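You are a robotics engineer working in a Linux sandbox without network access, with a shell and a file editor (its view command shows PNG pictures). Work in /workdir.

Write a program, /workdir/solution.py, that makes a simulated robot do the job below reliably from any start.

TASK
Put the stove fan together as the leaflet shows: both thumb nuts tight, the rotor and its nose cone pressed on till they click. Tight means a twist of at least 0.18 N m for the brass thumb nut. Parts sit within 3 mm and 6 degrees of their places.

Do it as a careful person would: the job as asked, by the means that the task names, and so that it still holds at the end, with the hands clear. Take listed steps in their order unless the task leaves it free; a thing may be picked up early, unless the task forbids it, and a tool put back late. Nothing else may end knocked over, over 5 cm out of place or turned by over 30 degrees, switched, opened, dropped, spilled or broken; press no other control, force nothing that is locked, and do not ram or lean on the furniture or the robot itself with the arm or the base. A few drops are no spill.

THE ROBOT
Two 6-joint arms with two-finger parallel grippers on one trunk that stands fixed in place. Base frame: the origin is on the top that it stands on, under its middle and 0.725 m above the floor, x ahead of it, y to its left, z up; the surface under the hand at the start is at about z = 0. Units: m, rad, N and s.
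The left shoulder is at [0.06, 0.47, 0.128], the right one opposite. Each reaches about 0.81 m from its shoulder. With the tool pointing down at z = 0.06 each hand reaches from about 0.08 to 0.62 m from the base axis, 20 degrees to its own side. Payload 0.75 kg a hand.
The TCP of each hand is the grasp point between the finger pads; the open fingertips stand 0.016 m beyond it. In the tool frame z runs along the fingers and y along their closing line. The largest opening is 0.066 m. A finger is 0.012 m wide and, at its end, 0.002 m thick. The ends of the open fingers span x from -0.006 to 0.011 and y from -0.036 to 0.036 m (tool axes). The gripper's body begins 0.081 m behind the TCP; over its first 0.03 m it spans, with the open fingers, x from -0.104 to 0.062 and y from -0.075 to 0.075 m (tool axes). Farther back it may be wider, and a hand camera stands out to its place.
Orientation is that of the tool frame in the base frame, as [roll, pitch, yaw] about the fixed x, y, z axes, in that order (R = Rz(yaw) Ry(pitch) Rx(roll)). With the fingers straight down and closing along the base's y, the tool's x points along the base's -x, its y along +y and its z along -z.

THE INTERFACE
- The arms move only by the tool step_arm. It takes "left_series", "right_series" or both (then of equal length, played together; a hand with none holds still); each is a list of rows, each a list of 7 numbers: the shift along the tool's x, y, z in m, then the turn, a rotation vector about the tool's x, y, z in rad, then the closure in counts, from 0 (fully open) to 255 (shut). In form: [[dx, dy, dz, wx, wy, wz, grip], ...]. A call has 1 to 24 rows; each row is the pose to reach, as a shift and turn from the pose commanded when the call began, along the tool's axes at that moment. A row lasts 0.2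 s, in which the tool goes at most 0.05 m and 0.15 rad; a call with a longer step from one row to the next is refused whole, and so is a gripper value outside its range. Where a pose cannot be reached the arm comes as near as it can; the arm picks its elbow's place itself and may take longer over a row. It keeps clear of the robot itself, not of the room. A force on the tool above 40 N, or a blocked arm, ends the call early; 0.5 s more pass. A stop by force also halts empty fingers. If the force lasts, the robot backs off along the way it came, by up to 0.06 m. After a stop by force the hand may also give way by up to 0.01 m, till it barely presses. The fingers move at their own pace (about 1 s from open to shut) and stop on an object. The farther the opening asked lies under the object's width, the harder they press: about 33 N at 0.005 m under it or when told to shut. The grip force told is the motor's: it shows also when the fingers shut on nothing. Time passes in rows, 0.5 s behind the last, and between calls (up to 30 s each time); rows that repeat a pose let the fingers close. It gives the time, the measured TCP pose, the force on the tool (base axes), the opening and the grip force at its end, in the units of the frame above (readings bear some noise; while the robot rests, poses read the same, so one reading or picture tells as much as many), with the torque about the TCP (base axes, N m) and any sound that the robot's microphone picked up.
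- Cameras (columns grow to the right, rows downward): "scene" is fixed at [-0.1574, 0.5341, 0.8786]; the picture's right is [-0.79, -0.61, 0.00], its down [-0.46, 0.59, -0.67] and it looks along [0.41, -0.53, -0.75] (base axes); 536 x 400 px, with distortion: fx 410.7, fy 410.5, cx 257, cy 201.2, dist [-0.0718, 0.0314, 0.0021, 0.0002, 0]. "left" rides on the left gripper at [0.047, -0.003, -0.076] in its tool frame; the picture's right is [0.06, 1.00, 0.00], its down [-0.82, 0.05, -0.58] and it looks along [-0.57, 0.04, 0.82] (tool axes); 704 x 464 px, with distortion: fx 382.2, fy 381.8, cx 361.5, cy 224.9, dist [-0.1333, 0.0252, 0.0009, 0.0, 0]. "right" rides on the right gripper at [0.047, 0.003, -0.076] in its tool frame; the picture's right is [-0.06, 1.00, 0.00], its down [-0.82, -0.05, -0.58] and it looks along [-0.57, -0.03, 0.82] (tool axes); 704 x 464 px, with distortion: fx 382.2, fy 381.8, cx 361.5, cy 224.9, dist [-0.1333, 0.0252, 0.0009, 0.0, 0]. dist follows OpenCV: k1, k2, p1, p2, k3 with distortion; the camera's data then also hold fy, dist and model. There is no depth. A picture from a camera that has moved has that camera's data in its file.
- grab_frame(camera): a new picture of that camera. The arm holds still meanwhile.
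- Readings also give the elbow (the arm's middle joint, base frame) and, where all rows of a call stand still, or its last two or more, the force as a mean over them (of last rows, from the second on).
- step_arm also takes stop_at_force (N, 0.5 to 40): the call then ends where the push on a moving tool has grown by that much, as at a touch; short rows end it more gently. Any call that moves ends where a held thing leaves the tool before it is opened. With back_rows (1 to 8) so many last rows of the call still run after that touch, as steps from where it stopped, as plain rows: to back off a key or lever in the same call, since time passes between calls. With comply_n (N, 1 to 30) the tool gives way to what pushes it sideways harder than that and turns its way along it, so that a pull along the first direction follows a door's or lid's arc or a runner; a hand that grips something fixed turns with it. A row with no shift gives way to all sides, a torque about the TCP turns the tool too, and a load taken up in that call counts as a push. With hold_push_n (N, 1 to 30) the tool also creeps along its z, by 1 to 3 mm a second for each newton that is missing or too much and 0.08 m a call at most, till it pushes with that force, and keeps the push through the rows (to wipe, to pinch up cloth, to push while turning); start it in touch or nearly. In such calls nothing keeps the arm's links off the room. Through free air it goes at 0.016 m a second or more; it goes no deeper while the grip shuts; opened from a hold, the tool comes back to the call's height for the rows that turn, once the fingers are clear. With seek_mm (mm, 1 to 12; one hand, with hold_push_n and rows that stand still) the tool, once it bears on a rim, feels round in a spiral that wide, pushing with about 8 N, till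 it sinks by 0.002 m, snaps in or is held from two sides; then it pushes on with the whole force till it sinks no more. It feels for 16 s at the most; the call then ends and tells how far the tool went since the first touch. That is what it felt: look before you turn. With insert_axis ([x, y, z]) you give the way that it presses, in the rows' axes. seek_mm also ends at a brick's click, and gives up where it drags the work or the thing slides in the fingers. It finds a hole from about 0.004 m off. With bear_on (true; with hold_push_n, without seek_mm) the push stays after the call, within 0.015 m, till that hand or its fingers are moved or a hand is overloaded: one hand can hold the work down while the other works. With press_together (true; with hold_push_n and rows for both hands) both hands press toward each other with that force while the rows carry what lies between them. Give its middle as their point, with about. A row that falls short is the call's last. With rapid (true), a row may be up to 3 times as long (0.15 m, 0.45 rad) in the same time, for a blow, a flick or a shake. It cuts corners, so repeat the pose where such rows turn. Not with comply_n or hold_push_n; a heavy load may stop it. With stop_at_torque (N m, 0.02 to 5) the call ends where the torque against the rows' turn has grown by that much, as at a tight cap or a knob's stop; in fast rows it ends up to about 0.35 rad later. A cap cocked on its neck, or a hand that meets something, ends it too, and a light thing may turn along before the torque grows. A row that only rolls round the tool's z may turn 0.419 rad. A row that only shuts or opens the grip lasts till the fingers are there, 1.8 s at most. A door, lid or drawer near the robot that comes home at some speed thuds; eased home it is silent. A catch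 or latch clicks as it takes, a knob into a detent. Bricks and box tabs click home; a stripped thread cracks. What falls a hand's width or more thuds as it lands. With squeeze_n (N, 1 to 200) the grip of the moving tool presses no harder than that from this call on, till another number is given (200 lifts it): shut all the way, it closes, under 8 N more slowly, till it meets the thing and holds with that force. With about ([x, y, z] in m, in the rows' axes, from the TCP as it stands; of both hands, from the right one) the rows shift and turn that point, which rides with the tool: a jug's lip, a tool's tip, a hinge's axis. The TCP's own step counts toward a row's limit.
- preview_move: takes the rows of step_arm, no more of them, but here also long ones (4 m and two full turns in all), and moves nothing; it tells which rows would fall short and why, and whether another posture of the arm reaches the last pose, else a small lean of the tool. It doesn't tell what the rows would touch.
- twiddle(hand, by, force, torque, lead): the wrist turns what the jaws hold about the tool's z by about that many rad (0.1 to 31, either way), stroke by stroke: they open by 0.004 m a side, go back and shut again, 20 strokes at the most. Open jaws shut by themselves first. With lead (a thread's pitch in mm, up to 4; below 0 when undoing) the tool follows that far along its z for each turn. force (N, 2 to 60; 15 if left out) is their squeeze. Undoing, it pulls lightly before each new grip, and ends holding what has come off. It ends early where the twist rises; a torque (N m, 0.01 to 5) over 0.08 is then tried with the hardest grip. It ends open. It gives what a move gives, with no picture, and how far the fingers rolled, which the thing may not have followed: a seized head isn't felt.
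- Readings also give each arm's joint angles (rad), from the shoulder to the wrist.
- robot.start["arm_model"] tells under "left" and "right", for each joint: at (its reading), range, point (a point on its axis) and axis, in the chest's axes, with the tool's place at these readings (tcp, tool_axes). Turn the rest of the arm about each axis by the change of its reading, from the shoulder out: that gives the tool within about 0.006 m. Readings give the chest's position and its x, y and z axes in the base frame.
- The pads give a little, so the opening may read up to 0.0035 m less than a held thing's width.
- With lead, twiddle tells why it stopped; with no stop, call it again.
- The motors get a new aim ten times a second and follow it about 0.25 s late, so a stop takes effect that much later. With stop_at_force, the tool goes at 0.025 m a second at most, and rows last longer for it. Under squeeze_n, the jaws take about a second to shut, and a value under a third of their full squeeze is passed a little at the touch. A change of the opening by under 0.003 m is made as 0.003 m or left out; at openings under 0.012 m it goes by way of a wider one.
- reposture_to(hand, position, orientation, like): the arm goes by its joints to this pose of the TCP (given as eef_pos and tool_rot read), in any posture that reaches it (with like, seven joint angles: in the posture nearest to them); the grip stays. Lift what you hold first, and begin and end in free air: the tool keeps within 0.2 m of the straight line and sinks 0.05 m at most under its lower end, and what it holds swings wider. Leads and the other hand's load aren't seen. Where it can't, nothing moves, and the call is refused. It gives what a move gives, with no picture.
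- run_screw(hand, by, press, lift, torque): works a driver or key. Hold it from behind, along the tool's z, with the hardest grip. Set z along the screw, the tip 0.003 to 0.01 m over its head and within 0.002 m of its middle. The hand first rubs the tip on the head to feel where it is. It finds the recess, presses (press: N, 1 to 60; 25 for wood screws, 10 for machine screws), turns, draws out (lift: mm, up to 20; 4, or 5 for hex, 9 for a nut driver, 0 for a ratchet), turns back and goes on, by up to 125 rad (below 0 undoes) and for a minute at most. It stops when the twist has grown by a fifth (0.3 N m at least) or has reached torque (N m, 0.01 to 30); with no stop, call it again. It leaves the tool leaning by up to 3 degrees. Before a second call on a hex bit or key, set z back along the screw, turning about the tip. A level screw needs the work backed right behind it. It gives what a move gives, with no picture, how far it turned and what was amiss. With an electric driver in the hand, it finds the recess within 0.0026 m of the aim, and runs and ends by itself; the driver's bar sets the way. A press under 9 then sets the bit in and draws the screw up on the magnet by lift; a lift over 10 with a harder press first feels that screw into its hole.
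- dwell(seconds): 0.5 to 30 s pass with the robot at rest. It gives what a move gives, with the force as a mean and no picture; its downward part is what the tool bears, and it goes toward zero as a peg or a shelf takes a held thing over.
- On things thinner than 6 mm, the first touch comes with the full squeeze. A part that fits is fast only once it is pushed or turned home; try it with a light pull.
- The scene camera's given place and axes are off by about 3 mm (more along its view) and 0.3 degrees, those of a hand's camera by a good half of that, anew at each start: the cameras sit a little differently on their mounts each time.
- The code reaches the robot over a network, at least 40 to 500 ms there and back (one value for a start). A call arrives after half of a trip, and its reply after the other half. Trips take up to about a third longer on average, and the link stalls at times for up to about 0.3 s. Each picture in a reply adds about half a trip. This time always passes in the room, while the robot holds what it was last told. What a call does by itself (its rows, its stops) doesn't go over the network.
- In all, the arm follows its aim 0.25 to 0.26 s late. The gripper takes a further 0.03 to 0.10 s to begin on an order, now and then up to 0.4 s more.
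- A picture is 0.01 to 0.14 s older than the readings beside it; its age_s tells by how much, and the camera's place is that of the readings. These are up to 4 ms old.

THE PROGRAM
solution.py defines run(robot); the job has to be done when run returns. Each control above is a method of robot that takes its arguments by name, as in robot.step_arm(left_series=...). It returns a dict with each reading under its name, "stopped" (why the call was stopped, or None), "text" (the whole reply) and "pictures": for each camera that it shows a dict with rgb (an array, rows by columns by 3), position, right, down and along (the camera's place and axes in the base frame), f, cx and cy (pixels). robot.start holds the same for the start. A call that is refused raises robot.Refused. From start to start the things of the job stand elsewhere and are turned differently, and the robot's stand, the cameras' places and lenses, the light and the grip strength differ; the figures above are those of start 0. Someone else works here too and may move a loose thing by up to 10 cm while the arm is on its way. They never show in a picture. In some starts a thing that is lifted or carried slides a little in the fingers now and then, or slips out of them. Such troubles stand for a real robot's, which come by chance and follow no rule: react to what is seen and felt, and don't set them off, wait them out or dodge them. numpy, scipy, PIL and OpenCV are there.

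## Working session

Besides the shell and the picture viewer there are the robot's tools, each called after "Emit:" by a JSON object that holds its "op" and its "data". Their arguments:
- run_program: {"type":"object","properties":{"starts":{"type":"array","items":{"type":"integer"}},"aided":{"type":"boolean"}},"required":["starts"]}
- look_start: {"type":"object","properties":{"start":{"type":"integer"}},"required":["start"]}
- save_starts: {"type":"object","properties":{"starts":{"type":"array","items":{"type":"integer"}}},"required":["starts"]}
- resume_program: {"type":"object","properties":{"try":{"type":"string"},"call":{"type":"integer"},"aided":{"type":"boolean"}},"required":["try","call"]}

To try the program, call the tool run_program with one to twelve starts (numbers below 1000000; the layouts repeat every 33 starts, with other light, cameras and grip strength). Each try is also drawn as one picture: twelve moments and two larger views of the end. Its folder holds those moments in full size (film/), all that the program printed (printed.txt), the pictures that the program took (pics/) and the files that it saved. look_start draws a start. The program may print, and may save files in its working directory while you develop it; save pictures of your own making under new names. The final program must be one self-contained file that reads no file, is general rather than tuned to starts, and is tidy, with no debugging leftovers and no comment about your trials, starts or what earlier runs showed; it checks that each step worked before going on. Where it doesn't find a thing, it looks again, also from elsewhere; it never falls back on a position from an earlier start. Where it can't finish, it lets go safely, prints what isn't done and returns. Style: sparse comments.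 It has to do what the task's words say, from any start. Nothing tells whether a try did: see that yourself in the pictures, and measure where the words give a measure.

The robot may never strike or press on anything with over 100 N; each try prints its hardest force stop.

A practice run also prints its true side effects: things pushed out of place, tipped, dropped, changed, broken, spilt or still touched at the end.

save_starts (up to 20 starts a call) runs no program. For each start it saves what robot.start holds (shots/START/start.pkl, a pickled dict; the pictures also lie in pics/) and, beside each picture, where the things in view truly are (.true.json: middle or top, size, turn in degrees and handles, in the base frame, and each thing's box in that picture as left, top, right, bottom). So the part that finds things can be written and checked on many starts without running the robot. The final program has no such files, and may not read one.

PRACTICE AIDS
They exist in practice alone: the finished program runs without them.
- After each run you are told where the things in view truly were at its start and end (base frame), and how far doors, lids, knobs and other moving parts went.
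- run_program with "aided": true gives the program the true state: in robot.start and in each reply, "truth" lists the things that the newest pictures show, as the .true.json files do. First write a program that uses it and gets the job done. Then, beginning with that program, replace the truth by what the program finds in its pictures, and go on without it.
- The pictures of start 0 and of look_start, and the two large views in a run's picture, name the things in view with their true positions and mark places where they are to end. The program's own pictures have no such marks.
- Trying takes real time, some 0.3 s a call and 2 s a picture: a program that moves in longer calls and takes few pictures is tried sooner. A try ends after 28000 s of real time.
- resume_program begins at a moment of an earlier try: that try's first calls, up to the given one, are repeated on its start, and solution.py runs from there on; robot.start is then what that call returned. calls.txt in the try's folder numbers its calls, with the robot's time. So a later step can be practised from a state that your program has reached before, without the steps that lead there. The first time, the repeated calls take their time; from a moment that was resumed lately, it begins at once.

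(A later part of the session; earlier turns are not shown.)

```bash
cd /workdir/src; cat c_view.py d_arm.py
```

```text
# ---------------------------------------------------------------- pictures

class View:
    """One picture. All poses given to it are in the camera's frame."""

    def __init__(self, picture):
        self.rgb = picture['rgb']
        self.f = np.array([picture['f'], picture.get('fy', picture['f'])])
        self.c = np.array([picture['cx'], picture['cy']])
        self.k = np.array(picture.get('dist', np.zeros(5)), float)
        self.image = cv2.GaussianBlur(self.rgb.astype(np.float32) / 255, (0, 0), 0.6)
        self.free = np.ones(self.rgb.shape[:2], bool)
        self.maps = self.cues = None

    def mask_fingers(self, tool, width):
        covered = np.zeros(self.free.shape, np.uint8)
        h, w = covered.shape
        for side in (-1, 1):
            corners = apply(tool, (FINGER + [0, width / 2, 0]) * [1, side, 1])
            line = self.project(np.vstack([np.linspace(a, b, 6) for a, b in zip(corners, corners[1:])]))
            edge = w / 2 + np.sign(line[-1, 0] - line[0, 0]) * 3 * w
            line = np.vstack([line, [[edge, line[-1, 1]], [edge, 3 * h], [line[0, 0], 3 * h]]])
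            cv2.fillPoly(covered, [np.rint(line).astype(np.int32)], 1)
        self.free = cv2.dilate(covered, cv2.getStructuringElement(cv2.MORPH_ELLIPSE, (13, 13))) == 0

    def project(self, P):
        n = P[..., :2] / np.maximum(P[..., 2:], 1e-3)
        n = n * np.minimum(1, 2.0 / (norm(n)[..., None] + 1e-9))
        x, y, k = n[..., 0], n[..., 1], self.k
        r = x * x + y * y
        g = 1 + r * (k[0] + r * (k[1] + r * k[4]))
        return np.stack([x * g + 2 * k[2] * x * y + k[3] * (r + 2 * x * x),
                         y * g + k[2] * (r + 2 * y * y) + 2 * k[3] * x * y], -1) * self.f + self.c

    def rays(self, uv):
        uv = np.array(uv, float).reshape(-1, 2)
        P = np.c_[(uv - self.c) / self.f, np.ones(len(uv))]
        for _ in range(12):
            P[:, :2] += (uv - self.project(P)) / self.f
        return unit(P)

    def sees(self, uv):
        h, w = self.free.shape
        u, v = np.rint(uv[..., 0]).astype(int), np.rint(uv[..., 1]).astype(int)
        return (u > 1) & (u < w - 2) & (v > 1) & (v < h - 2) & self.free[np.clip(v, 0, h - 1), np.clip(u, 0, w - 1)]

    def outline(self, shape, T, blockers=()):
        """The model's edge points in sight: points, pixels, normals, weights, and the share not hidden."""
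        k = shape.visible(inv(T)[:3, 3])
        P = apply(T, shape.P[k])
        uv = self.project(P)
        along = self.project(P + 1e-4 * shape.D[k] @ T[:3, :3].T) - uv
        weight = shape.weight[k] * np.minimum(norm(along) * P[:, 2] / 1e-4 / self.f[0], 1)
        ok = self.sees(uv) & (P[:, 2] > 0.02)
        for other, To in blockers:
            if ok.any():
                back = inv(To)
                ok[ok] = ~other.hides(apply(back, P[ok]), back[:3, 3])
        along = unit(along[ok])
        return shape.P[k[ok]], uv[ok], np.c_[-along[:, 1], along[:, 0]], weight[ok], weight[ok].sum() / (weight.sum() + 1e-9)

    def edges(self, uv, normals, reach):
        """Offset and strength of the likeliest picture edge along each normal."""
        d = np.arange(-reach - 1.5, reach + 1.6, 0.5)
        line = uv[:, None] + d[:, None] * normals[:, None]
        profile = 0
        for side in (-1.3, 0, 1.3):
            g = (line + side * normals[:, None, ::-1] * [1, -1]).astype(np.float32)
            profile = profile + cv2.remap(self.image, g[..., 0], g[..., 1], cv2.INTER_LINEAR,
                                          borderMode=cv2.BORDER_REPLICATE) / 3
        slope = np.sqrt(((profile[:, 2:] - profile[:, :-2]) ** 2).mean(2))
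        a, b, c, d = slope[:, :-2], slope[:, 1:-1], slope[:, 2:], d[2:-2]
        e = b / (profile[:, 2:-2].mean(2) + 0.15)
        strength = ((b >= a) & (b > c) & self.sees(line[:, 2:-2])) * e * e / (e * e + 0.025 ** 2) * (1 + np.minimum(e, 0.3))
        best = np.arange(len(uv)), (strength * np.exp(-0.5 * (d / (0.7 * reach)) ** 2)).argmax(1)
        a, b, c = a[best], b[best], c[best]
        return d[best[1]] + 0.25 * np.clip((a - c) / np.minimum(a - 2 * b + c, -1e-9), -1, 1), np.minimum(strength[best], 1)

    def fit(self, shape, T, prior, spread, reaches, blockers=()):
        """Refines T under the given prior. Returns the pose, the edges' information and a score from 0 to 1."""
        stiffness = np.linalg.inv(spread)
        for reach in reaches:
            P, uv, normals, weight, _ = self.outline(shape, T, blockers)
            if weight.sum() < 6:
                return T, np.zeros((6, 6)), 0.0
            d, strength = self.edges(uv, normals, reach)
            seen = apply(T, P)
            J = np.stack([((self.project(seen + 1e-6 * e) - uv) * normals).sum(1) / 1e-6 for e in T[:3, :3].T], 1)
            J = np.c_[J, np.cross(P, J)]
            off, x = untwist(inv(prior) @ T), np.zeros(6)
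            for _ in range(4):
                w = weight * strength / (1 + ((d - J @ x) / max(0.25 * reach, 0.7)) ** 2) ** 2
                info = J.T @ (J * w[:, None])
                x = np.linalg.solve(info + stiffness, J.T @ (w * d) - stiffness @ off)
            T = T @ twist(x)
        return T, info, (weight * strength * np.exp(-0.5 * (d - J @ x) ** 2)).sum() / weight.sum()

    def edge_maps(self):
        """Blurred edge strength for twelve edge directions, padded all round."""
        if self.maps is None:
            image = cv2.GaussianBlur(np.log(self.image + 0.15), (0, 0), 0.7)
            gx, gy = cv2.Sobel(image, -1, 1, 0) / 8, cv2.Sobel(image, -1, 0, 1) / 8
            a, b = (gx * gx - gy * gy).mean(2), 2 * (gx * gy).mean(2)
            e, angle = np.hypot(a, b), 0.5 * np.arctan2(b, a)
            e = e / (e + 0.02 ** 2) * self.free
            maps = np.stack([cv2.GaussianBlur(cv2.dilate(np.float32(e * np.cos(angle - k * PI / 12) ** 16), None), (0, 0), 1.2)
                             for k in range(12)])
            self.maps = np.pad(maps - 0.7 * maps.mean(0), ((0, 0), (FAR, FAR), (FAR, FAR)))
        return self.maps

    def slide(self, shape, T, reach, blockers=(), count=120):
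        """Slides the model's outline over the picture. Returns the best score and the pose there."""
        _, uv, normals, weight, share = self.outline(shape, T, blockers)
        if weight.sum() < 6:
            return 0.0, T
        pick = np.searchsorted(np.cumsum(weight), (np.arange(count) + 0.5) / count * weight.sum())
        direction = np.rint(np.arctan2(normals[pick, 1], normals[pick, 0]) * 12 / PI).astype(int) % 12
        reach, maps = min(int(reach), FAR), self.edge_maps()
        size = 2 * reach + 1
        votes = np.zeros((size, size), np.float32)
        for (x, y), k in zip(np.rint(uv[pick]).astype(int) + FAR - reach, direction):
            votes += maps[k, y:y + size, x:x + size]
        y, x = np.unravel_index(votes.argmax(), votes.shape)
        middle = uv[pick].mean(0)
        a, b = self.rays([middle, middle + [x - reach, y - reach]])
        return votes.max() / count, pose(rot(np.cross(a, b))) @ T

    def cue(self, colour):
        """How much each pixel looks like a part of this colour, with the table's grey taken as neutral."""
        if not self.cues:
            log = np.log(self.image + 0.04)
            light = log.mean(2)
            table = np.median(log[self.free & (light >= np.percentile(light[self.free], 55))], axis=0)
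            r, g, b = np.moveaxis(log - table, 2, 0)
            fine = abs(cv2.GaussianBlur(light, (0, 0), 1) - cv2.GaussianBlur(light, (0, 0), 3))
            levels = {'dark': (-0.6 - (r + g + b) / 3) / 0.4, 'red': (r - g - 0.45) / 0.3, 'grey': (fine - 0.012) / 0.04,
                      'yellow': np.minimum((r - b - 0.25) / 0.3, (0.5 - r + g) / 0.15)}
            self.cues = {name: np.uint8(255 * np.clip(level, 0, 1)) for name, level in levels.items()}
        return self.cues[colour]

    def uncovered(self, others):
        """The pixels that neither the fingers nor these shapes cover."""
        covered = np.zeros(self.free.shape, np.uint8)
        for shape, T in others:
            for skin in shape.skins:
                P = apply(T, skin)
                if (P[:, 2] > 0.02).any():
                    cv2.fillConvexPoly(covered, cv2.convexHull(np.rint(self.project(P[P[:, 2] > 0.02])).astype(np.int32)), 1)
        return self.free & (cv2.dilate(covered, np.ones((9, 9))) == 0)


# ---------------------------------------------------------------- arms

CHAIN = ((2, (0, 0, 0)), (1, (0, 0, 0)), (1, (0.0595, 0, 0.3)), (2, (0, 0, 0.3)), (1, (0, 0, 0)), (2, (0, 0, 0.1997)))
LOWEST = np.array([-2.9, -1.7, 0.4, -2.9, -1.75, -2.93])
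HIGHEST = np.array([2.9, 1.15, 3.0, 2.9, 2.12, 2.93])
SOFT = np.array([0, 3.0, 1.7, 3.0, 3.3, 0]) * 1e-3  # rad per N m of gravity
DROOP = np.array([0, 2.0, 0.5, 0, 0, 0]) * 1e-3
STICK = np.array([2, 7, 7, 3, 4, 2]) * 1e-3  # half the friction band
STICK_LOAD = np.array([0, 1.7, 0, 0, 0, 0]) * 1e-3
OPEN = 0.066
ARM_ERRORS = np.r_[15, 15, 20, 40, 40, 50,  # joint offsets
                   6, 6, 5, 6, 6, 1,  # base
                   1.3, 1.3, 1.5, 3, 3, 3,  # camera
                   0.1, 1.5, 2, 3, 5, 0.1,  # sag under gravity
                   [0.5] * 6] * 1e-3  # encoder rounding


def links(q):
    """The frame behind each joint, from the shoulder."""
    T, frames = np.eye(4), []
    for j, (axis, offset) in enumerate(CHAIN):
        T = T @ pose(about(axis, q[..., j]), offset)
        frames.append(T)
    return frames


def screws(frames):
    axes = np.array([T[:3, axis] for T, (axis, _) in zip(frames, CHAIN)])
    return np.c_[np.cross([T[:3, 3] for T in frames], axes), axes].T


def gravity(q, load=0.0):
    """Each joint's torque from the weight that it carries."""
    frames = links(q)
    S, torque = screws(frames), np.zeros(6)
    for link, at, mass in ((1, (0.03, 0, 0.15), 0.8), (2, (0, 0, 0.15), 0.7), (4, (0, 0, 0.1), 0.2),
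                           (5, (-0.01, 0, -0.1), 0.7), (5, (0, 0, 0.01), load)):
        weight = -9.81 * mass * UP
        torque[:link + 1] += (np.r_[weight, np.cross(apply(frames[link], np.array(at)), weight)] @ S)[:link + 1]
    return torque


def postures(T):
    """The joint angles, elbow up, that put the tool at T (from the shoulder)."""
    upper, bend = np.hypot(0.3, 0.0595), np.arctan2(0.0595, 0.3)
    wrist = T[:3, 3] - 0.1997 * T[:3, 2]
    c = (wrist @ wrist - upper ** 2 - 0.09) / (0.6 * upper)
    if abs(c) >= 1:
        return []
    e, swing = np.arccos(c), np.arctan2(wrist[1], wrist[0])
    lean = np.arctan2(norm(wrist[:2]), wrist[2]) - np.arctan2(0.3 * np.sin(e), upper + 0.3 * c)
    M = (about(2, swing) @ about(1, lean + e)).T @ T[:3, :3]
    a, b, c = np.arctan2(M[1, 2], M[0, 2]), tilt(M), np.arctan2(M[2, 1], -M[2, 0])
    return [np.array([swing, lean - bend, e + bend, *hand]) for hand in ((a, b, c), (wrap(a + PI), -b, wrap(c + PI)))]


def hand_spheres(width):
    """Spheres (x, y, z, radius) that cover the gripper, in the tool frame."""
    balls = [(x, y, -103, 22) for x in (-15, 15) for y in (-54, -18, 18, 54)]
    balls += [(x, y, z, 22) for x in (-82, -50, 41) for y in (-10, 10) for z in (-103, -135)]
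    balls += [(0, 0, z, 42) for z in (-135, -170, -205)]
    for side in (-1, 1):
        for z, half, thick in ((13, 4, 2.5), (6, 5, 3), (-2, 6, 4), (-12, 8, 5.5), (-24, 10, 7.5), (-40, 13, 10), (-62, 18, 14)):
            balls += [(2 + s * half, side * (width / MM / 2 + thick), z, thick) for s in (-1, 0, 1)]
    return np.array(balls) * MM


class Arm:
    """One arm. Joint angles have the right arm's signs; poses are true poses as far as they are known."""

    def __init__(self, robot, name, belief):
        start = robot.start
        self.robot, self.name = robot, name
        self.side = 1 if name == 'left' else -1
        self.signs = np.array([-self.side, 1, 1, -self.side, 1, -self.side])
        self.shoulder = shift(*np.add(start['arm_model'][name]['point'][1], start['chest position']))
        self.error = np.zeros(len(ARM_ERRORS))
        self.error[19:21] = 1e-3
        self.rows = belief.add(self, ARM_ERRORS)
        self.grip, self.load = 0, 0.0
        self.held = self.hold = self.command = self.mount = None
        self.read(start)

    def correct(self, change):
        self.error = self.error + change

    def read(self, reply):
        self.reply = reply
        self.width = reply[self.name + '_width']
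        q = np.delete(reply[self.name + '_joint angles'], 2) * self.signs
        frames = [self.shoulder @ T for T in links(q)]
        S, at = screws(frames), frames[5][:3, 3]
        J = S[:3] + np.cross(S[3:].T, at).T
        self.q = q + J.T @ np.linalg.solve(J @ J.T + 0.05 * np.eye(3), reply[self.name + '_eef_pos'] - at)
        return reply

    def base(self):
        return self.shoulder @ twist(self.error[6:12])

    def bias(self, q):
        return self.error[:6] + self.error[18:24] * gravity(q, self.load) + self.error[24:]

    def tool(self, q=None):
        q = self.q if q is None else q
        return self.base() @ links(q + self.bias(q))[5]

    def lens(self):
        return self.mount @ twist(self.error[12:18])

    def eye(self):
        return self.tool() @ self.lens()

    def eye_jacobian(self):
        """How the camera moves in the base frame with each of the arm's errors."""
        S = screws([self.base() @ T for T in links(self.q + self.bias(self.q))])
        return np.hstack([S, adjoint(self.base()), adjoint(self.eye()), S * gravity(self.q, self.load), S])

    def reach(self, T, near=None):
        """Joint angles for the tool pose T, or None."""
        found = [q - self.bias(q) for q in postures(inv(self.base()) @ T)]
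        found = [q for q in found if (q > LOWEST).all() and (q < HIGHEST).all()]
        if near is None:
            return min((q for q in found if abs(q[3]) < 1.9), key=lambda q: abs(q[3]), default=None)
        return min((q for q in found if abs(q - near).max() < 1.5), key=lambda q: norm(q - near), default=None)

    def joints(self, T):
        q = self.reach(T, self.q)
        if q is None:
            raise Failed(f'the {self.name} arm cannot reach its goal')
        return q

    def spheres(self, q, width=None):
        """Centres (for one posture or many) and radii of spheres that cover the arm and what it holds."""
        frames = links(q + self.error[:6])
        hand = hand_spheres(self.width if width is None else width)
        if self.held:
            hand = np.vstack([hand, np.pad(apply(self.hold, self.held.shape.P[::7]), ((0, 0), (0, 1)))])
        forearm = np.linspace(0, 0.3, 7)[:, None] * UP
        centres = np.concatenate([apply(frames[2], forearm), apply(frames[5], hand[:, :3])], -2)
        return apply(self.base(), centres), np.r_[np.full(7, 0.04), hand[:, 3]]

    def aim(self, q, way):
        """The command at which the joints come to rest at q after moving this way (0: held still)."""
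        torque = gravity(q, self.load)
        return q - DROOP - SOFT * torque + way * (STICK + STICK_LOAD * abs(torque))

    def jump(self, q):
        """Goes by the joints, through free air."""
        command = self.aim(q, np.sign(q - self.q) * (abs(q - self.q) > 0.01))
        T = self.shoulder @ links(command)[5]
        try:
            reply = self.robot.reposture_to(hand=self.name, position=T[:3, 3].tolist(),
                                            orientation=Rotation.from_matrix(T[:3, :3]).as_euler('xyz').tolist(),
                                            like=np.insert(command * self.signs, 2, 0).tolist())
        except self.robot.Refused as refusal:
            if self.command is None:
                raise Failed(f'the {self.name} arm may not move: {refusal}')
            return self.send([command])
        self.finish(reply, command)

    def finish(self, reply, command):
        self.read(reply)
        self.command = None if reply['stopped'] else command
        if reply['stopped']:
            raise Failed(f"the {self.name} arm was stopped: {reply['stopped']}")

    def send(self, commands, **options):
        """Plays joint commands, one a row, with rows added where a step is long."""
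        if self.command is None:
            self.jump(self.q)
        path = []
        for before, after in zip([self.command] + commands, commands):
            step = untwist(inv(links(before)[5]) @ links(after)[5])
            n = int(max(norm(step[:3]) / 0.035, norm(step[3:]) / 0.12, abs(after - before).max() / 0.2)) + 1
            path += list(np.linspace(before, after, n + 1)[1:])
        sounds = ''
        for k in range(0, len(path), 24):
            back = inv(links(self.command)[5])
            rows = [[*untwist(back @ links(c)[5]).tolist(), self.grip] for c in path[k:k + 24]]
            self.finish(self.robot.step_arm(**{self.name + '_series': rows}, **options), path[k:k + 24][-1])
            sounds += self.reply['text']
        return sounds

    def follow(self, path, relax=True):
        """Moves through joint angles, leaning each command against its joint's friction."""
        path = np.array([self.q] + list(path))
        moving = np.ptp(path, axis=0) > 0.003
        ways = np.sign(np.diff(path, axis=0)) * moving
        commands = [self.aim(self.q, 0.7 * ways[0])] + [self.aim(q, way) for q, way in zip(path[1:], ways)]
        return self.send(commands + [commands[-1]] + [self.aim(path[-1], 0.5 * ways[-1])] * relax)

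    def line(self, goal, step=0.008, start=None):
        """Moves the tool along a straight line."""
        start = self.tool() if start is None else start
        span = untwist(inv(start) @ goal)
        n = int(max(norm(span[:3]), 0.1 * norm(span[3:])) / step) + 1
        return self.follow([self.joints(between(start, goal, (k + 1) / n)) for k in range(n)])

    def point_jacobian(self, q, point):
        """How a point of the tool moves and the tool turns with each joint."""
        frames = [self.base() @ T for T in links(q + self.bias(q))]
        S = screws(frames)
        return np.vstack([S[:3] + np.cross(S[3:].T, apply(frames[5], point)).T, S[3:]])

    def nudge(self, target, which):
        """Backs the chosen joints off and lands them anew, while friction holds the others."""
        way = np.where(target >= self.q, 1, -1) * which
        way[2] = -1 * which[2]
        goal = np.where(which, target, self.q)
        self.send([self.aim(goal - way * 0.016, -way)] * 2
                  + [self.aim(goal - way * back, way) for back in (0.012, 0.008, 0.004, 0, 0)] + [self.aim(goal, 0)])

    def settle(self, goal, point, within):
        """Sets the joints so that lowering the shoulder alone will bring a point of the tool to its goal."""
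        ideal = self.joints(goal)
        J = self.point_jacobian(ideal, point)
        J = J - np.outer(J[:, 1], J[2]) / J[2, 1]
        for _ in range(25):
            off = self.q - ideal
            miss = J @ off
            DBG('settle', miss, off)
            if norm(miss[:2]) < within and norm(miss[3:5]) < 25 * within and abs(miss[5]) < 15 * within:
                return
            target, which = ideal.copy(), abs(off) > np.array([0.005, 9, 0.008, 0.02, 0.02, 0.02])
            if not which.any():
                change = -np.linalg.solve(J[[0, 1, 5], 3:], miss[[0, 1, 5]])
                target[3:] = self.q[3:] + change
                which[3:] = abs(change) > np.array([3, 3, 10]) * within
                if not which.any() or norm((miss + J[:, 3:] @ change)[3:5]) > 25 * within:
                    target, which = ideal, np.isin(np.arange(6), (0, 2, 3, 4)) & (abs(off) > 0.002)
            self.nudge(target, which)

    def lower(self, height, point, push):
        """Lowers a point of the tool by the shoulder alone, pushing with about `push` N at most. Returns what is left."""
        lever = -self.point_jacobian(self.q, point)[2, 1]
        give = push * lever * SOFT[1]
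        way = np.eye(6)[1]
        command = self.aim(self.q, 0.8 * way)
        for _ in range(30):
            left = apply(self.tool(), point)[2] - height
            excess = command[1] - self.aim(self.q, way)[1]
            DBG('lower', left, excess)
            if left < 0.0004 or excess > give:
                break
            step = max(min(0.8 * left / lever, give + 0.003 - excess), 0.0015)
            before, command = command, self.aim(self.q, 0)
            command[1] = before[1] + step
            self.send(list(np.linspace(before, command, 2 + int(step / 0.005))[1:]) + [command])
        return left

    def set_fingers(self, width, **options):
        self.grip = int(round(255 * np.clip(1 - width / OPEN, 0, 1)))
        still = self.aim(self.q, 0) if self.command is None else self.command
        self.send([still] * 3, **options)

    def photograph(self, belief):
        picture = self.robot.grab_frame(camera=self.name)['pictures'][self.name]
        axes = Rotation.from_matrix(np.c_[picture['right'], picture['down'], picture['along']]).as_matrix()
        camera = inv(self.shoulder) @ pose(axes, picture['position'])
        if self.mount is None:
            self.mount = inv(links(self.q)[5]) @ camera
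        for _ in range(2):
            frames = links(self.q)
            S = adjoint(inv(frames[5])) @ screws(frames)
            miss = untwist(inv(frames[5]) @ camera @ inv(self.mount))
            self.q = self.q + np.linalg.solve(S.T @ S + 1e-3 * np.eye(6), S.T @ miss)
        view = View(picture)
        view.arm, view.q = self, self.q
        view.mask_fingers(inv(self.lens()), self.width)
        self.recall(view, belief)
        return view

    def recall(self, view, belief):
        """Takes the arm as standing where it took this picture."""
        self.q = view.q
        self.error = np.r_[self.error[:24], np.zeros(6)]
        belief.reset(self.rows[24:], ARM_ERRORS[24:])


# ---------------------------------------------------------------- what is known

class Belief:
    """The joint covariance of the arms' errors and the things' poses."""

    def __init__(self):
        self.P, self.members = np.zeros((0, 0)), []

    def add(self, member, sigma):
        rows = len(self.P) + np.arange(len(sigma))
        self.P = np.pad(self.P, (0, len(sigma)))
        self.members.append(member)
        self.reset(rows, sigma)
        return rows

    def reset(self, rows, sigma):
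        self.P[rows, :] = self.P[:, rows] = 0
        self.loosen(rows, sigma)

    def loosen(self, rows, sigma):
        self.P[rows, rows] += np.square(sigma)

    def save(self):
        return self.P.copy(), [(member, dict(vars(member))) for member in self.members]

    def restore(self, saved):
        self.P, self.members = saved[0].copy(), [member for member, _ in saved[1]]
        for member, state in saved[1]:
            vars(member).update(state)

    def tie(self, thing, parent, sigma):
        """The thing's place now follows from its parent's, within sigma."""
        A = adjoint(inv(thing.T) @ parent.T)
        self.P[thing.rows] = A @ self.P[parent.rows]
        self.P[:, thing.rows] = self.P[:, parent.rows] @ A.T
        self.loosen(thing.rows, sigma)

    def shake(self, things, sigma):
        """These things may have moved together, by a twist of the first."""
        G = np.zeros((len(self.P), 6))
        for thing in things:
            G[thing.rows] = adjoint(inv(thing.T) @ things[0].T) * sigma
        self.P += G @ G.T

    def expect(self, arm, thing):
        """The thing's pose before the camera, its Jacobian and its covariance."""
        H = np.zeros((6, len(self.P)))
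        H[:, arm.rows] = -adjoint(inv(thing.T)) @ arm.eye_jacobian()
        H[:, thing.rows] = np.eye(6)
        return inv(arm.eye()) @ thing.T, H, H @ self.P @ H.T + np.diag(thing.roughness ** 2)

    def update(self, H, spread, offset, info):
        gain = self.P @ H.T
        change = gain @ np.linalg.solve(spread, offset)
        self.P -= gain @ info @ np.linalg.inv(np.eye(6) + spread @ info) @ gain.T
        self.P = (self.P + self.P.T) / 2
        for member in self.members:
            member.correct(change[member.rows])


class Thing:
    def __init__(self, kind, T, sigma, belief):
        self.kind, self.shape, self.T = kind, SHAPES[kind], T
        self.rows = belief.add(self, sigma)
        self.roughness = np.repeat([0.15, 1.5], 3) * (0.02 if kind == 'leaflet' else 0.001)
        self.present, self.mounted = True, False

    def correct(self, change):
        self.T = self.T @ twist(change)
```

```bash
cd /workdir/src; cat e_scene.py f_hands.py
```

```text
# ---------------------------------------------------------------- finding things

# kind: how many, colour, radius of its patch of colour, turns that look alike (0: all)
WANTED = {'stand': (1, 'dark', 0.05, 2), 'rotor': (1, 'red', 0.07, 3), 'tile on rest': (1, 'yellow', 0.04, 2),
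          'leaflet': (1, None, 0.025, 1), 'sink': (1, 'grey', 0.05, 2), 'motor': (1, 'yellow', 0.018, 1),
          'strap': (1, 'dark', 0.03, 2), 'nut': (2, 'yellow', 0.013, 0), 'spacer': (2, 'grey', 0.009, 0),
          'cone': (1, 'grey', 0.012, 0)}
CELL = 0.003
ON_TABLE = np.array([0.03, 0.03, 1e-4, 1e-3, 1e-3, 0.15])


class Scene:
    """The arms and the things on the table, as learnt from pictures."""

    def __init__(self, robot):
        self.belief = Belief()
        self.left, self.right = self.arms = [Arm(robot, name, self.belief) for name in ('left', 'right')]

    @property
    def things(self):
        return [t for t in self.belief.members if isinstance(t, Thing) and t.present]

    def all(self, kind):
        return [t for t in self.things if t.kind == kind]

    def blockers(self, arm, shape, T, skip=None):
        """Whatever may stand between the arm's camera and a shape at T before it."""
        back = inv(arm.eye())
        others = [(t.shape, back @ t.T) for t in self.things if t is not skip] + [(FIXTURES, back)]
        if arm.held and arm.held is not skip:
            others.append((arm.held.shape, inv(arm.lens()) @ arm.hold))
        sight = apply(T, shape.middle) * np.linspace(0, 1, 30)[:, None]
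        return [(s, P) for s, P in others if s.distance(apply(inv(P), sight)).min() < shape.size]

    def sight(self, view, thing, least=0.33):
        """Fits the thing in a picture and learns from a good fit. Returns the score and how much of it was in sight."""
        T, H, spread = self.belief.expect(view.arm, thing)
        shape, middle = thing.shape, apply(T, thing.shape.middle)
        if middle[2] < 0.03 or norm(middle) > 0.6 + shape.size:
            return 0.0, 0.0
        blockers = self.blockers(view.arm, shape, T, thing)
        share = view.outline(shape, T, blockers)[4]
        if share < 0.25:
            return 0.0, 0.0
        scale = view.f[0] / middle[2]
        across = np.eye(3) - np.outer(unit(middle), unit(middle))
        blur = scale * np.sqrt(np.linalg.eigvalsh(across @ T[:3, :3] @ spread[:3, :3] @ T[:3, :3].T @ across)[-1])
        swing = scale * shape.size * np.sqrt(np.trace(spread[3:, 3:]))
        start = view.slide(shape, T, 3 * blur + 2, blockers)[1] if blur > 1.2 else T
        wide = min(max(swing, 0.1 * blur, 3), 9)
        found, info, score = view.fit(shape, start, T, spread, np.geomspace(wide, 2, 3 + int(wide > 3) * 3), blockers)
        offset = untwist(inv(T) @ found)
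        if offset @ np.linalg.solve(spread, offset) > 40:
            score /= 2
        elif score > least:
            self.belief.update(H, spread, offset, info)
        return score, share

    def review(self, views, thing):
        """Sights the thing in stored pictures. Returns its mean score, in which few sightings count for little."""
        results = []
        for view in views:
            view.arm.recall(view, self.belief)
            results.append(self.sight(view, thing) + (min(1, 0.4 / norm(view.arm.eye()[:3, 3] - thing.T[:3, 3])) ** 2,))
        score, share, near = np.array(results).T
        return (score * share * near).sum() / ((share * near).sum() + 0.25)

    def patches(self, kind, views):
        """Places on the table, likeliest first, where the pictures agree on a patch of this kind's colour."""
        _, colour, radius, _ = WANTED[kind]
        x, y = np.meshgrid(np.arange(-0.03, 0.66, CELL), np.arange(-0.6, 0.54, CELL), indexing='ij')
        grid = np.stack([x, y, np.full(x.shape, min(SHAPES[kind].middle[2], 0.04))], -1)
        total, weights = np.zeros((2,) + x.shape)
        for view in views:
            view.arm.recall(view, self.belief)
            back = inv(view.arm.eye())
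            P = apply(back, grid)
            uv = view.project(P).astype(np.float32)
            bare = view.uncovered([(t.shape, back @ t.T) for t in self.things] + [(FIXTURES, back)])
            cue, bare = (cv2.remap(a, uv[..., 0], uv[..., 1], cv2.INTER_NEAREST) for a in (view.cue(colour), np.uint8(bare)))
            weight = bare * (P[..., 2] > 0.05) * np.clip((0.65 - norm(P)) / 0.25, 0, 1)
            total, weights = total + weight * cue / 255, weights + weight
        mean = total / (weights + 0.3)
        away = norm(np.stack(np.mgrid[-40:41, -40:41], -1)) * CELL
        around = 1.0 * (abs(away - 1.3 * SHAPES[kind].radius - 0.012) < 0.009)
        clutter = cv2.filter2D(mean, -1, around / around.sum())
        response = cv2.GaussianBlur(mean, (0, 0), 0.5 * radius / CELL) - (3 if radius < 0.02 else 1) * clutter
        peaks = (response >= cv2.dilate(response, np.ones((int(2 * radius / CELL) | 1,) * 2))) & (response > 0.015)
        peaks &= (abs(x - 0.315) < 0.315) & (abs(y + 0.03) < 0.54)
        return grid[peaks][np.argsort(-response[peaks])] * [1, 1, 0]

    def best_views(self, kind, T, views):
        """The pictures that show such a thing at T, best first."""
        rated = []
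        for view in views:
            view.arm.recall(view, self.belief)
            seen = inv(view.arm.eye()) @ T
            share = view.outline(SHAPES[kind], seen, self.blockers(view.arm, SHAPES[kind], seen))[4]
            rated.append((share ** 2 / norm(seen[:3, 3]), view))
        return [view for worth, view in sorted(rated, key=lambda r: -r[0]) if worth > 0.1]

    def discover(self, kind, views, least=0.4):
        """Adds the likeliest thing of this kind that the pictures show, and returns it."""
        shape, (_, _, radius, alike) = SHAPES[kind], WANTED[kind]
        if kind == 'leaflet':
            spots, turns = [(x, y, 0) for x in (0.51, 0.55, 0.59) for y in np.arange(-0.36, 0.37, 0.04)], np.radians([-93, -87])
        else:
            spots, turns = self.patches(kind, views)[:4 if alike else 7], np.arange(0, 2 * PI / alike - 0.01, PI / 18) if alike else [0.0]
        candidates = []
        for spot in spots:
            for view in self.best_views(kind, shift(*spot) @ turn(2, turns[0]), views)[:2]:
                view.arm.recall(view, self.belief)
                eye = view.arm.eye()
                back = inv(eye)
                reach = 3 + 0.8 * radius * view.f[0] / norm(spot - eye[:3, 3])
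                slid = sorted((view.slide(shape, back @ shift(*spot) @ turn(2, a), reach) for a in turns), key=lambda s: -s[0])
                for score, T in slid[:3 if kind == 'motor' else 1]:
                    ray = apply(eye @ T, shape.middle) - eye[:3, 3]
                    T = upright(eye @ T)
                    T[:3, 3] += eye[:3, 3] + ray * (shape.middle[2] - eye[2, 3]) / ray[2] - apply(T, shape.middle)
                    candidates.append((score * view.outline(shape, back @ T)[4] ** 0.5, view, T))
        before, best, tried = self.belief.save(), (least, None, None), []
        for _, view, T in sorted(candidates, key=lambda c: -c[0]):
            if len(tried) == 5 or any(norm(T[:2, 3] - U[:2, 3]) < 0.008 and abs(wrap(alike * (yaw(T) - yaw(U)))) < 0.3
                                      for U in tried):
                continue
            tried.append(T)
            thing = Thing(kind, T, ON_TABLE * [1, 1, 1, 1, 1, 1 if alike else 0.01], self.belief)
            order = sorted(views, key=lambda v: (v.arm is not view.arm, abs(views.index(v) - views.index(view))))
            score = self.review(order, thing)
            DBG('cand', kind, thing.T, score)
            if score > best[0]:
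                best = score, thing, self.belief.save()
            self.belief.restore(before)
        if best[1]:
            self.belief.restore(best[2])
        return best[1]


# ---------------------------------------------------------------- moving and handling

# Lookouts of an arm: distance and bearing from its shoulder, pitch and roll of the hand, height.
LOOKOUTS = [(0.32, 0.15, 0.2, 0.6, 0.28), (0.38, 0.55, 0.2, -0.5, 0.28), (0.45, 0.7, 0.05, 0.0, 0.28),
            (0.42, 0.8, 0.0, 1.6, 0.28), (0.42, 1.0, -0.15, -0.6, 0.28), (0.38, 1.3, 0.1, 0.4, 0.28),
            (0.22, 1.25, 0.0, -0.2, 0.28), (0.22, 0.65, 0.2, 0.3, 0.28), (0.26, 0.65, 0.0, 1.7, 0.28),
            (0.2, 0.0, 0.1, 0.2, 0.28)]
FINGERTIP = 0.015
# kind: height of the fingertips on it, its width there, turns of the hand (None: any), mass
GRASPS = {'stand': (0.096, 0.0358, (0, PI), 0.5), 'tile': (-0.0025, 0.04, (PI / 2, -PI / 2), 0.02),
          'sink': (0.010, 0.04, (0, PI), 0.15), 'motor': (0.016, 0.028, (PI / 2, -PI / 2), 0.05),
          'strap': (0.008, 0.0357, (PI / 2, -PI / 2), 0.02), 'spacer': (0.004, 0.015, None, 0.01),
          'nut': (0.006, 0.026, None, 0.03), 'rotor': (0.013, 0.024, np.arange(3) * 2 * PI / 3, 0.03),
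          'cone': (0.002, 0.022, None, 0.01)}


class Lost(Failed):
    """The thing is not where it was thought to be."""


class Hands(Scene):
    """Collision-free moves, looks, picking up and setting down."""

    def clearance(self, arm, path, width=None, ignore=(), extra=(), table=True):
        """The smallest gap round the arm at each posture."""
        centres, radii = arm.spheres(np.array(path), width)
        gaps = centres[..., 2] - radii if table else np.ones(centres.shape[:-1])
        for shape, T in [(t.shape, t.T) for t in self.things if t not in ignore] + [(FIXTURES, np.eye(4)), *extra]:
            local = apply(inv(T), centres)
            near = norm(local - shape.middle) < shape.size + radii + 0.04
            if near.any():
                gaps[near] = np.minimum(gaps[near], shape.distance(local[near]) - np.broadcast_to(radii, near.shape)[near])
        return gaps.min(-1)

    def apart(self, arm, path):
        """The gap to the other arm at each posture."""
        other = self.left if arm is self.right else self.right
        (a, ra), (b, rb) = arm.spheres(np.array(path)), other.spheres(other.q)
        return (cdist(a.reshape(-1, 3), b) - rb).min(1).reshape(len(a), -1).__sub__(ra).min(1)

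    def passable(self, arm, stops, margin=0.025):
        path = np.vstack([np.linspace(a, b, 2 + int(abs((b - a) / [1, 1, 1, 2, 2, 4]).max() / 0.025))
                          for a, b in zip(stops, stops[1:])])
        gaps = np.minimum(self.clearance(arm, path), self.apart(arm, path))
        gone = np.r_[0, np.cumsum(norm(np.diff(links(path)[5][:, :3, 3], axis=0)))]
        need = np.minimum(margin, np.minimum(gaps[0] + 0.15 * gone, gaps[-1] + 0.15 * (gone[-1] - gone)) - 0.002)
        return (gaps >= need).all()

    def route(self, arm, goal):
        """Postures that lead to the goal through free air."""
        if self.passable(arm, [arm.q, goal]):
            return [goal]
        chance = np.random.default_rng(0)
        for attempt in range(150):
            stops = []
            for s in ([0.5], [0, 1], [0], [1], [0, 0.5, 1])[attempt % 5]:
                T = arm.tool(arm.q + s * (goal - arm.q))
                inward = unit((arm.shoulder[:3, 3] - T[:3, 3]) * [1, 1, 0])
                T[2, 3] = max(T[2, 3], min(0.12 + 0.01 * attempt, 0.32) * chance.uniform(0.75, 1))
                T[:3, 3] += inward * chance.uniform(0, min(0.004 * attempt, 0.2) * (1 if s == 0.5 else 0.5))
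                stops.append(arm.reach(T, arm.q + s * (goal - arm.q)))
            if all(q is not None for q in stops) and self.passable(arm, [arm.q, *stops, goal]):
                return stops + [goal]
        raise Failed(f'no free way for the {arm.name} arm')

    def travel(self, arm, goal):
        other = self.left if arm is self.right else self.right
        if self.apart(arm, [goal])[0] < 0.05:
            self.park(other)
        for q in self.route(arm, goal):
            if arm.held and arm.held.kind == 'stand':
                arm.follow(np.linspace(arm.q, q, 2 + int(abs((q - arm.q) / [1, 1, 1, 2, 2, 3]).max() / 0.04))[1:])
            else:
                arm.jump(q)

    def lookout(self, arm, distance, bearing, pitch, roll, height):
        T = arm.shoulder @ turn(2, -arm.side * bearing) @ shift(distance, 0, height - arm.shoulder[2, 3])
        return arm.reach(T @ turn(1, pitch) @ turn(2, -arm.side * roll) @ pose(DOWN))

    def park(self, arm):
        home = self.lookout(arm, *LOOKOUTS[-1])
        if abs(arm.q - home).max() > 0.1:
            self.travel(arm, home)

    def take_over(self, arm):
        """Clears the other arm out of this one's way."""
        self.park(self.left if arm is self.right else self.right)

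    def look(self, arm, *first):
        """Takes a picture and fits the given things, then the others. Returns the given things' scores."""
        view = self.view = arm.photograph(self.belief)
        self.belief.loosen(arm.rows[:6], np.full(6, 2e-4))
        scores = [self.sight(view, thing) for thing in first]
        for thing in self.things:
            if thing not in first and thing.kind != 'leaflet' and norm(thing.T[:3, 3] - arm.eye()[:3, 3]) < 0.4:
                self.sight(view, thing, least=0.55)
        DBG('look', self, view, first, scores)
        return scores

    def viewpoints(self, arm, target, distance):
        """Free postures that show a point from above and from the sides, easiest first."""
        bearing = np.arctan2(*(target - arm.shoulder[:3, 3])[1::-1])
        for swing, slope in ((0, 1.15), (0.9, 1.05), (-0.9, 1.05), (0, 0.8), (0.5, 0.75), (-0.5, 0.75), (1.8, 1.2), (-1.8, 1.2), (0, 0.55)):
            R = about(2, bearing + swing) @ about(1, PI / 2 + slope + 0.17 - 0.61) @ about(2, 0)
            T = pose(R)
            T[:3, 3] = target - apply(T @ arm.lens(), distance * np.array([0, -0.17, 0.985]))
            q = arm.reach(T)
            if q is not None and self.clearance(arm, [q])[0] > 0.025:
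                yield q

    def holds(self, thing, leans=(0,)):
        """Poses in the hand at which the thing may be gripped."""
        tip, _, turns, _ = GRASPS[thing.kind]
        for lean in leans:
            for a in (np.arange(12) * PI / 6 if turns is None or (lean and thing.kind == 'rotor') else turns):
                grip = shift(z=tip + 0.005 + 0.006 * abs(lean)) @ turn(2, a) @ pose(DOWN) @ turn(1, lean)
                yield inv(grip @ shift(0 if thing.kind == 'nut' else -0.0015, 0, 0.005 - FINGERTIP))

    def above(self, arm, T, rise):
        """A posture over the tool pose T, drawn in toward the shoulder if need be."""
        inward = unit((arm.shoulder[:3, 3] - T[:3, 3]) * [1, 1, 0])
        near = arm.reach(T)
        for pull in (0, 0.15, 0.3, 0.45) if near is not None else ():
            q = arm.reach(shift(*rise * (UP + pull * inward)) @ T, near)
            if q is not None and q[2] > 0.6:
                return q

    def access(self, arm, thing, T, hold, extra=()):
        """How awkward it is to grip the thing at T this way (None: impossible), and the opening for it."""
        tool = T @ inv(hold)
        low, high = arm.reach(tool), self.above(arm, tool, 0.07)
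        if high is None or low[2] < 0.55 or max(abs(low[5]), abs(high[5])) > 2.85:
            return None, 0
        own = [t for t in self.things if t is thing or (t.kind == 'rest' and thing.kind == 'tile')]
        for spare in (0.03, 0.016):
            opening = min(GRASPS[thing.kind][1] + spare, OPEN)
            gap = self.clearance(arm, np.linspace(low, high, 5), opening, own, extra, table=False).min()
            if gap > 0.008:
                return 0.1 * abs(low[5]) + 0.5 / low[2] + 0.02 / min(gap, 0.04) + 4 * (PI - tilt(tool)), opening
        return None, 0

    def options(self, thing, T=None, arms=None, leans=(0,), extra=()):
        """The ways to pick a thing up: awkwardness, arm, pose in the hand."""
        found = [(self.access(arm, thing, thing.T if T is None else T, hold, extra)[0], arm, hold)
                 for arm in arms or self.arms for hold in self.holds(thing, leans)]
        return sorted((o for o in found if o[0] is not None), key=lambda o: o[0])

    def pick(self, arm, thing, hold):
        _, width, _, mass = GRASPS[thing.kind]
        opening = self.access(arm, thing, thing.T, hold)[1]
        self.take_over(arm)
        arm.set_fingers(OPEN)
        self.belief.loosen(thing.rows, ON_TABLE * [0.03, 0.03, 0, 0, 0, 0.1 * (GRASPS[thing.kind][2] is not None)])
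        self.travel(arm, self.above(arm, thing.T @ inv(hold), 0.07))
        for rise in (0.045, None):
            if self.look(arm, thing)[0][0] < 0.33:
                raise Lost(f'the {thing.kind} is not where it was')
            if rise:
                arm.line(arm.tool(self.above(arm, thing.T @ inv(hold), rise)))
        goal = thing.T @ inv(hold)
        pads = np.array([0, 0, 0.01])
        arm.set_fingers(opening)
        arm.line(shift(z=0.007) @ goal)
        arm.settle(goal, pads, 0.001)
        if arm.lower(apply(goal, pads)[2], pads, 7) > 0.002:
            raise Failed(f'the fingers met something over the {thing.kind}')
        start = inv(arm.tool()) @ thing.T
        arm.set_fingers(0)
        DBG('grip', thing.kind, arm.width, untwist(inv(hold) @ start))
        if abs(arm.width - width + 0.001) > 0.004:
            raise Failed(f'the grip on the {thing.kind} is {arm.width / MM:.0f} mm wide')
        arm.held, arm.hold, thing.present = thing, shift(start[0, 3] - hold[0, 3], 0, start[2, 3] - hold[2, 3]) @ hold, False
        self.check_hold(arm, 0.3)
        arm.load = mass
        arm.line(shift(z=0.015) @ arm.tool(), 0.004)
        arm.line(arm.tool(self.above(arm, goal, 0.075)))

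    def check_hold(self, arm, doubt=1.0, *things):
        """Measures how the thing sits in the fingers."""
        thing = arm.held
        if abs(arm.width - GRASPS[thing.kind][1]) > 0.006:
            raise Lost(f'the {thing.kind} slipped out of the fingers')
        view = self.view = arm.photograph(self.belief)
        A = adjoint(inv(arm.hold) @ shift(z=0.01))
        sigma = np.array([2 * doubt + 0.3, 0.7, 2 * doubt + 0.3, 8, 80 * doubt, 8]) * 1e-3
        spread = A @ np.diag(sigma ** 2) @ A.T
        T = inv(arm.lens()) @ arm.hold
        tries = [view.fit(thing.shape, start, T, spread, (8, 6, 4, 3, 2, 2))
                 for start in (T, view.slide(thing.shape, T, 4 + 20 * doubt)[1])]
        found, _, score = max(tries, key=lambda t: t[2])
        DBG('hold', self, view, arm, found, score)
        if score > 0.25:
            arm.hold = arm.lens() @ found
        return [self.sight(view, t, 0.5) for t in things]

    def release(self, arm, spare, rise):
        """Lets go and lifts the hand straight off."""
        thing = arm.held
        thing.T, thing.present = arm.tool() @ arm.hold, True
        arm.held, arm.load = None, 0.0
        arm.send([arm.aim(arm.q, 0)])
        arm.set_fingers(min(GRASPS[thing.kind][1] + spare, OPEN))
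        arm.line(shift(z=0.025) @ arm.tool(), 0.004)
        arm.line(arm.tool(self.above(arm, arm.tool(), rise - 0.025)))
        arm.set_fingers(OPEN)

    def set_down(self, arm, T):
        """Stands the held thing on the table at T."""
        thing = arm.held
        self.travel(arm, self.above(arm, T @ inv(arm.hold), 0.075))
        self.check_hold(arm)
        goal = T @ inv(arm.hold)
        arm.line(shift(z=0.012) @ goal)
        arm.lower(-0.004, arm.hold[:3, 3], 5)
        self.release(arm, 0.025, 0.07)
        thing.T = upright(thing.T)
        thing.T[2, 3] = 0
        self.belief.reset(thing.rows, ON_TABLE * [0.1, 0.1, 1, 1, 1, 0.3 if GRASPS[thing.kind][2] is not None else 0.01])
        if self.look(arm, thing)[0][0] < 0.33:
            raise Lost(f'the {thing.kind} is not where it was put')
```

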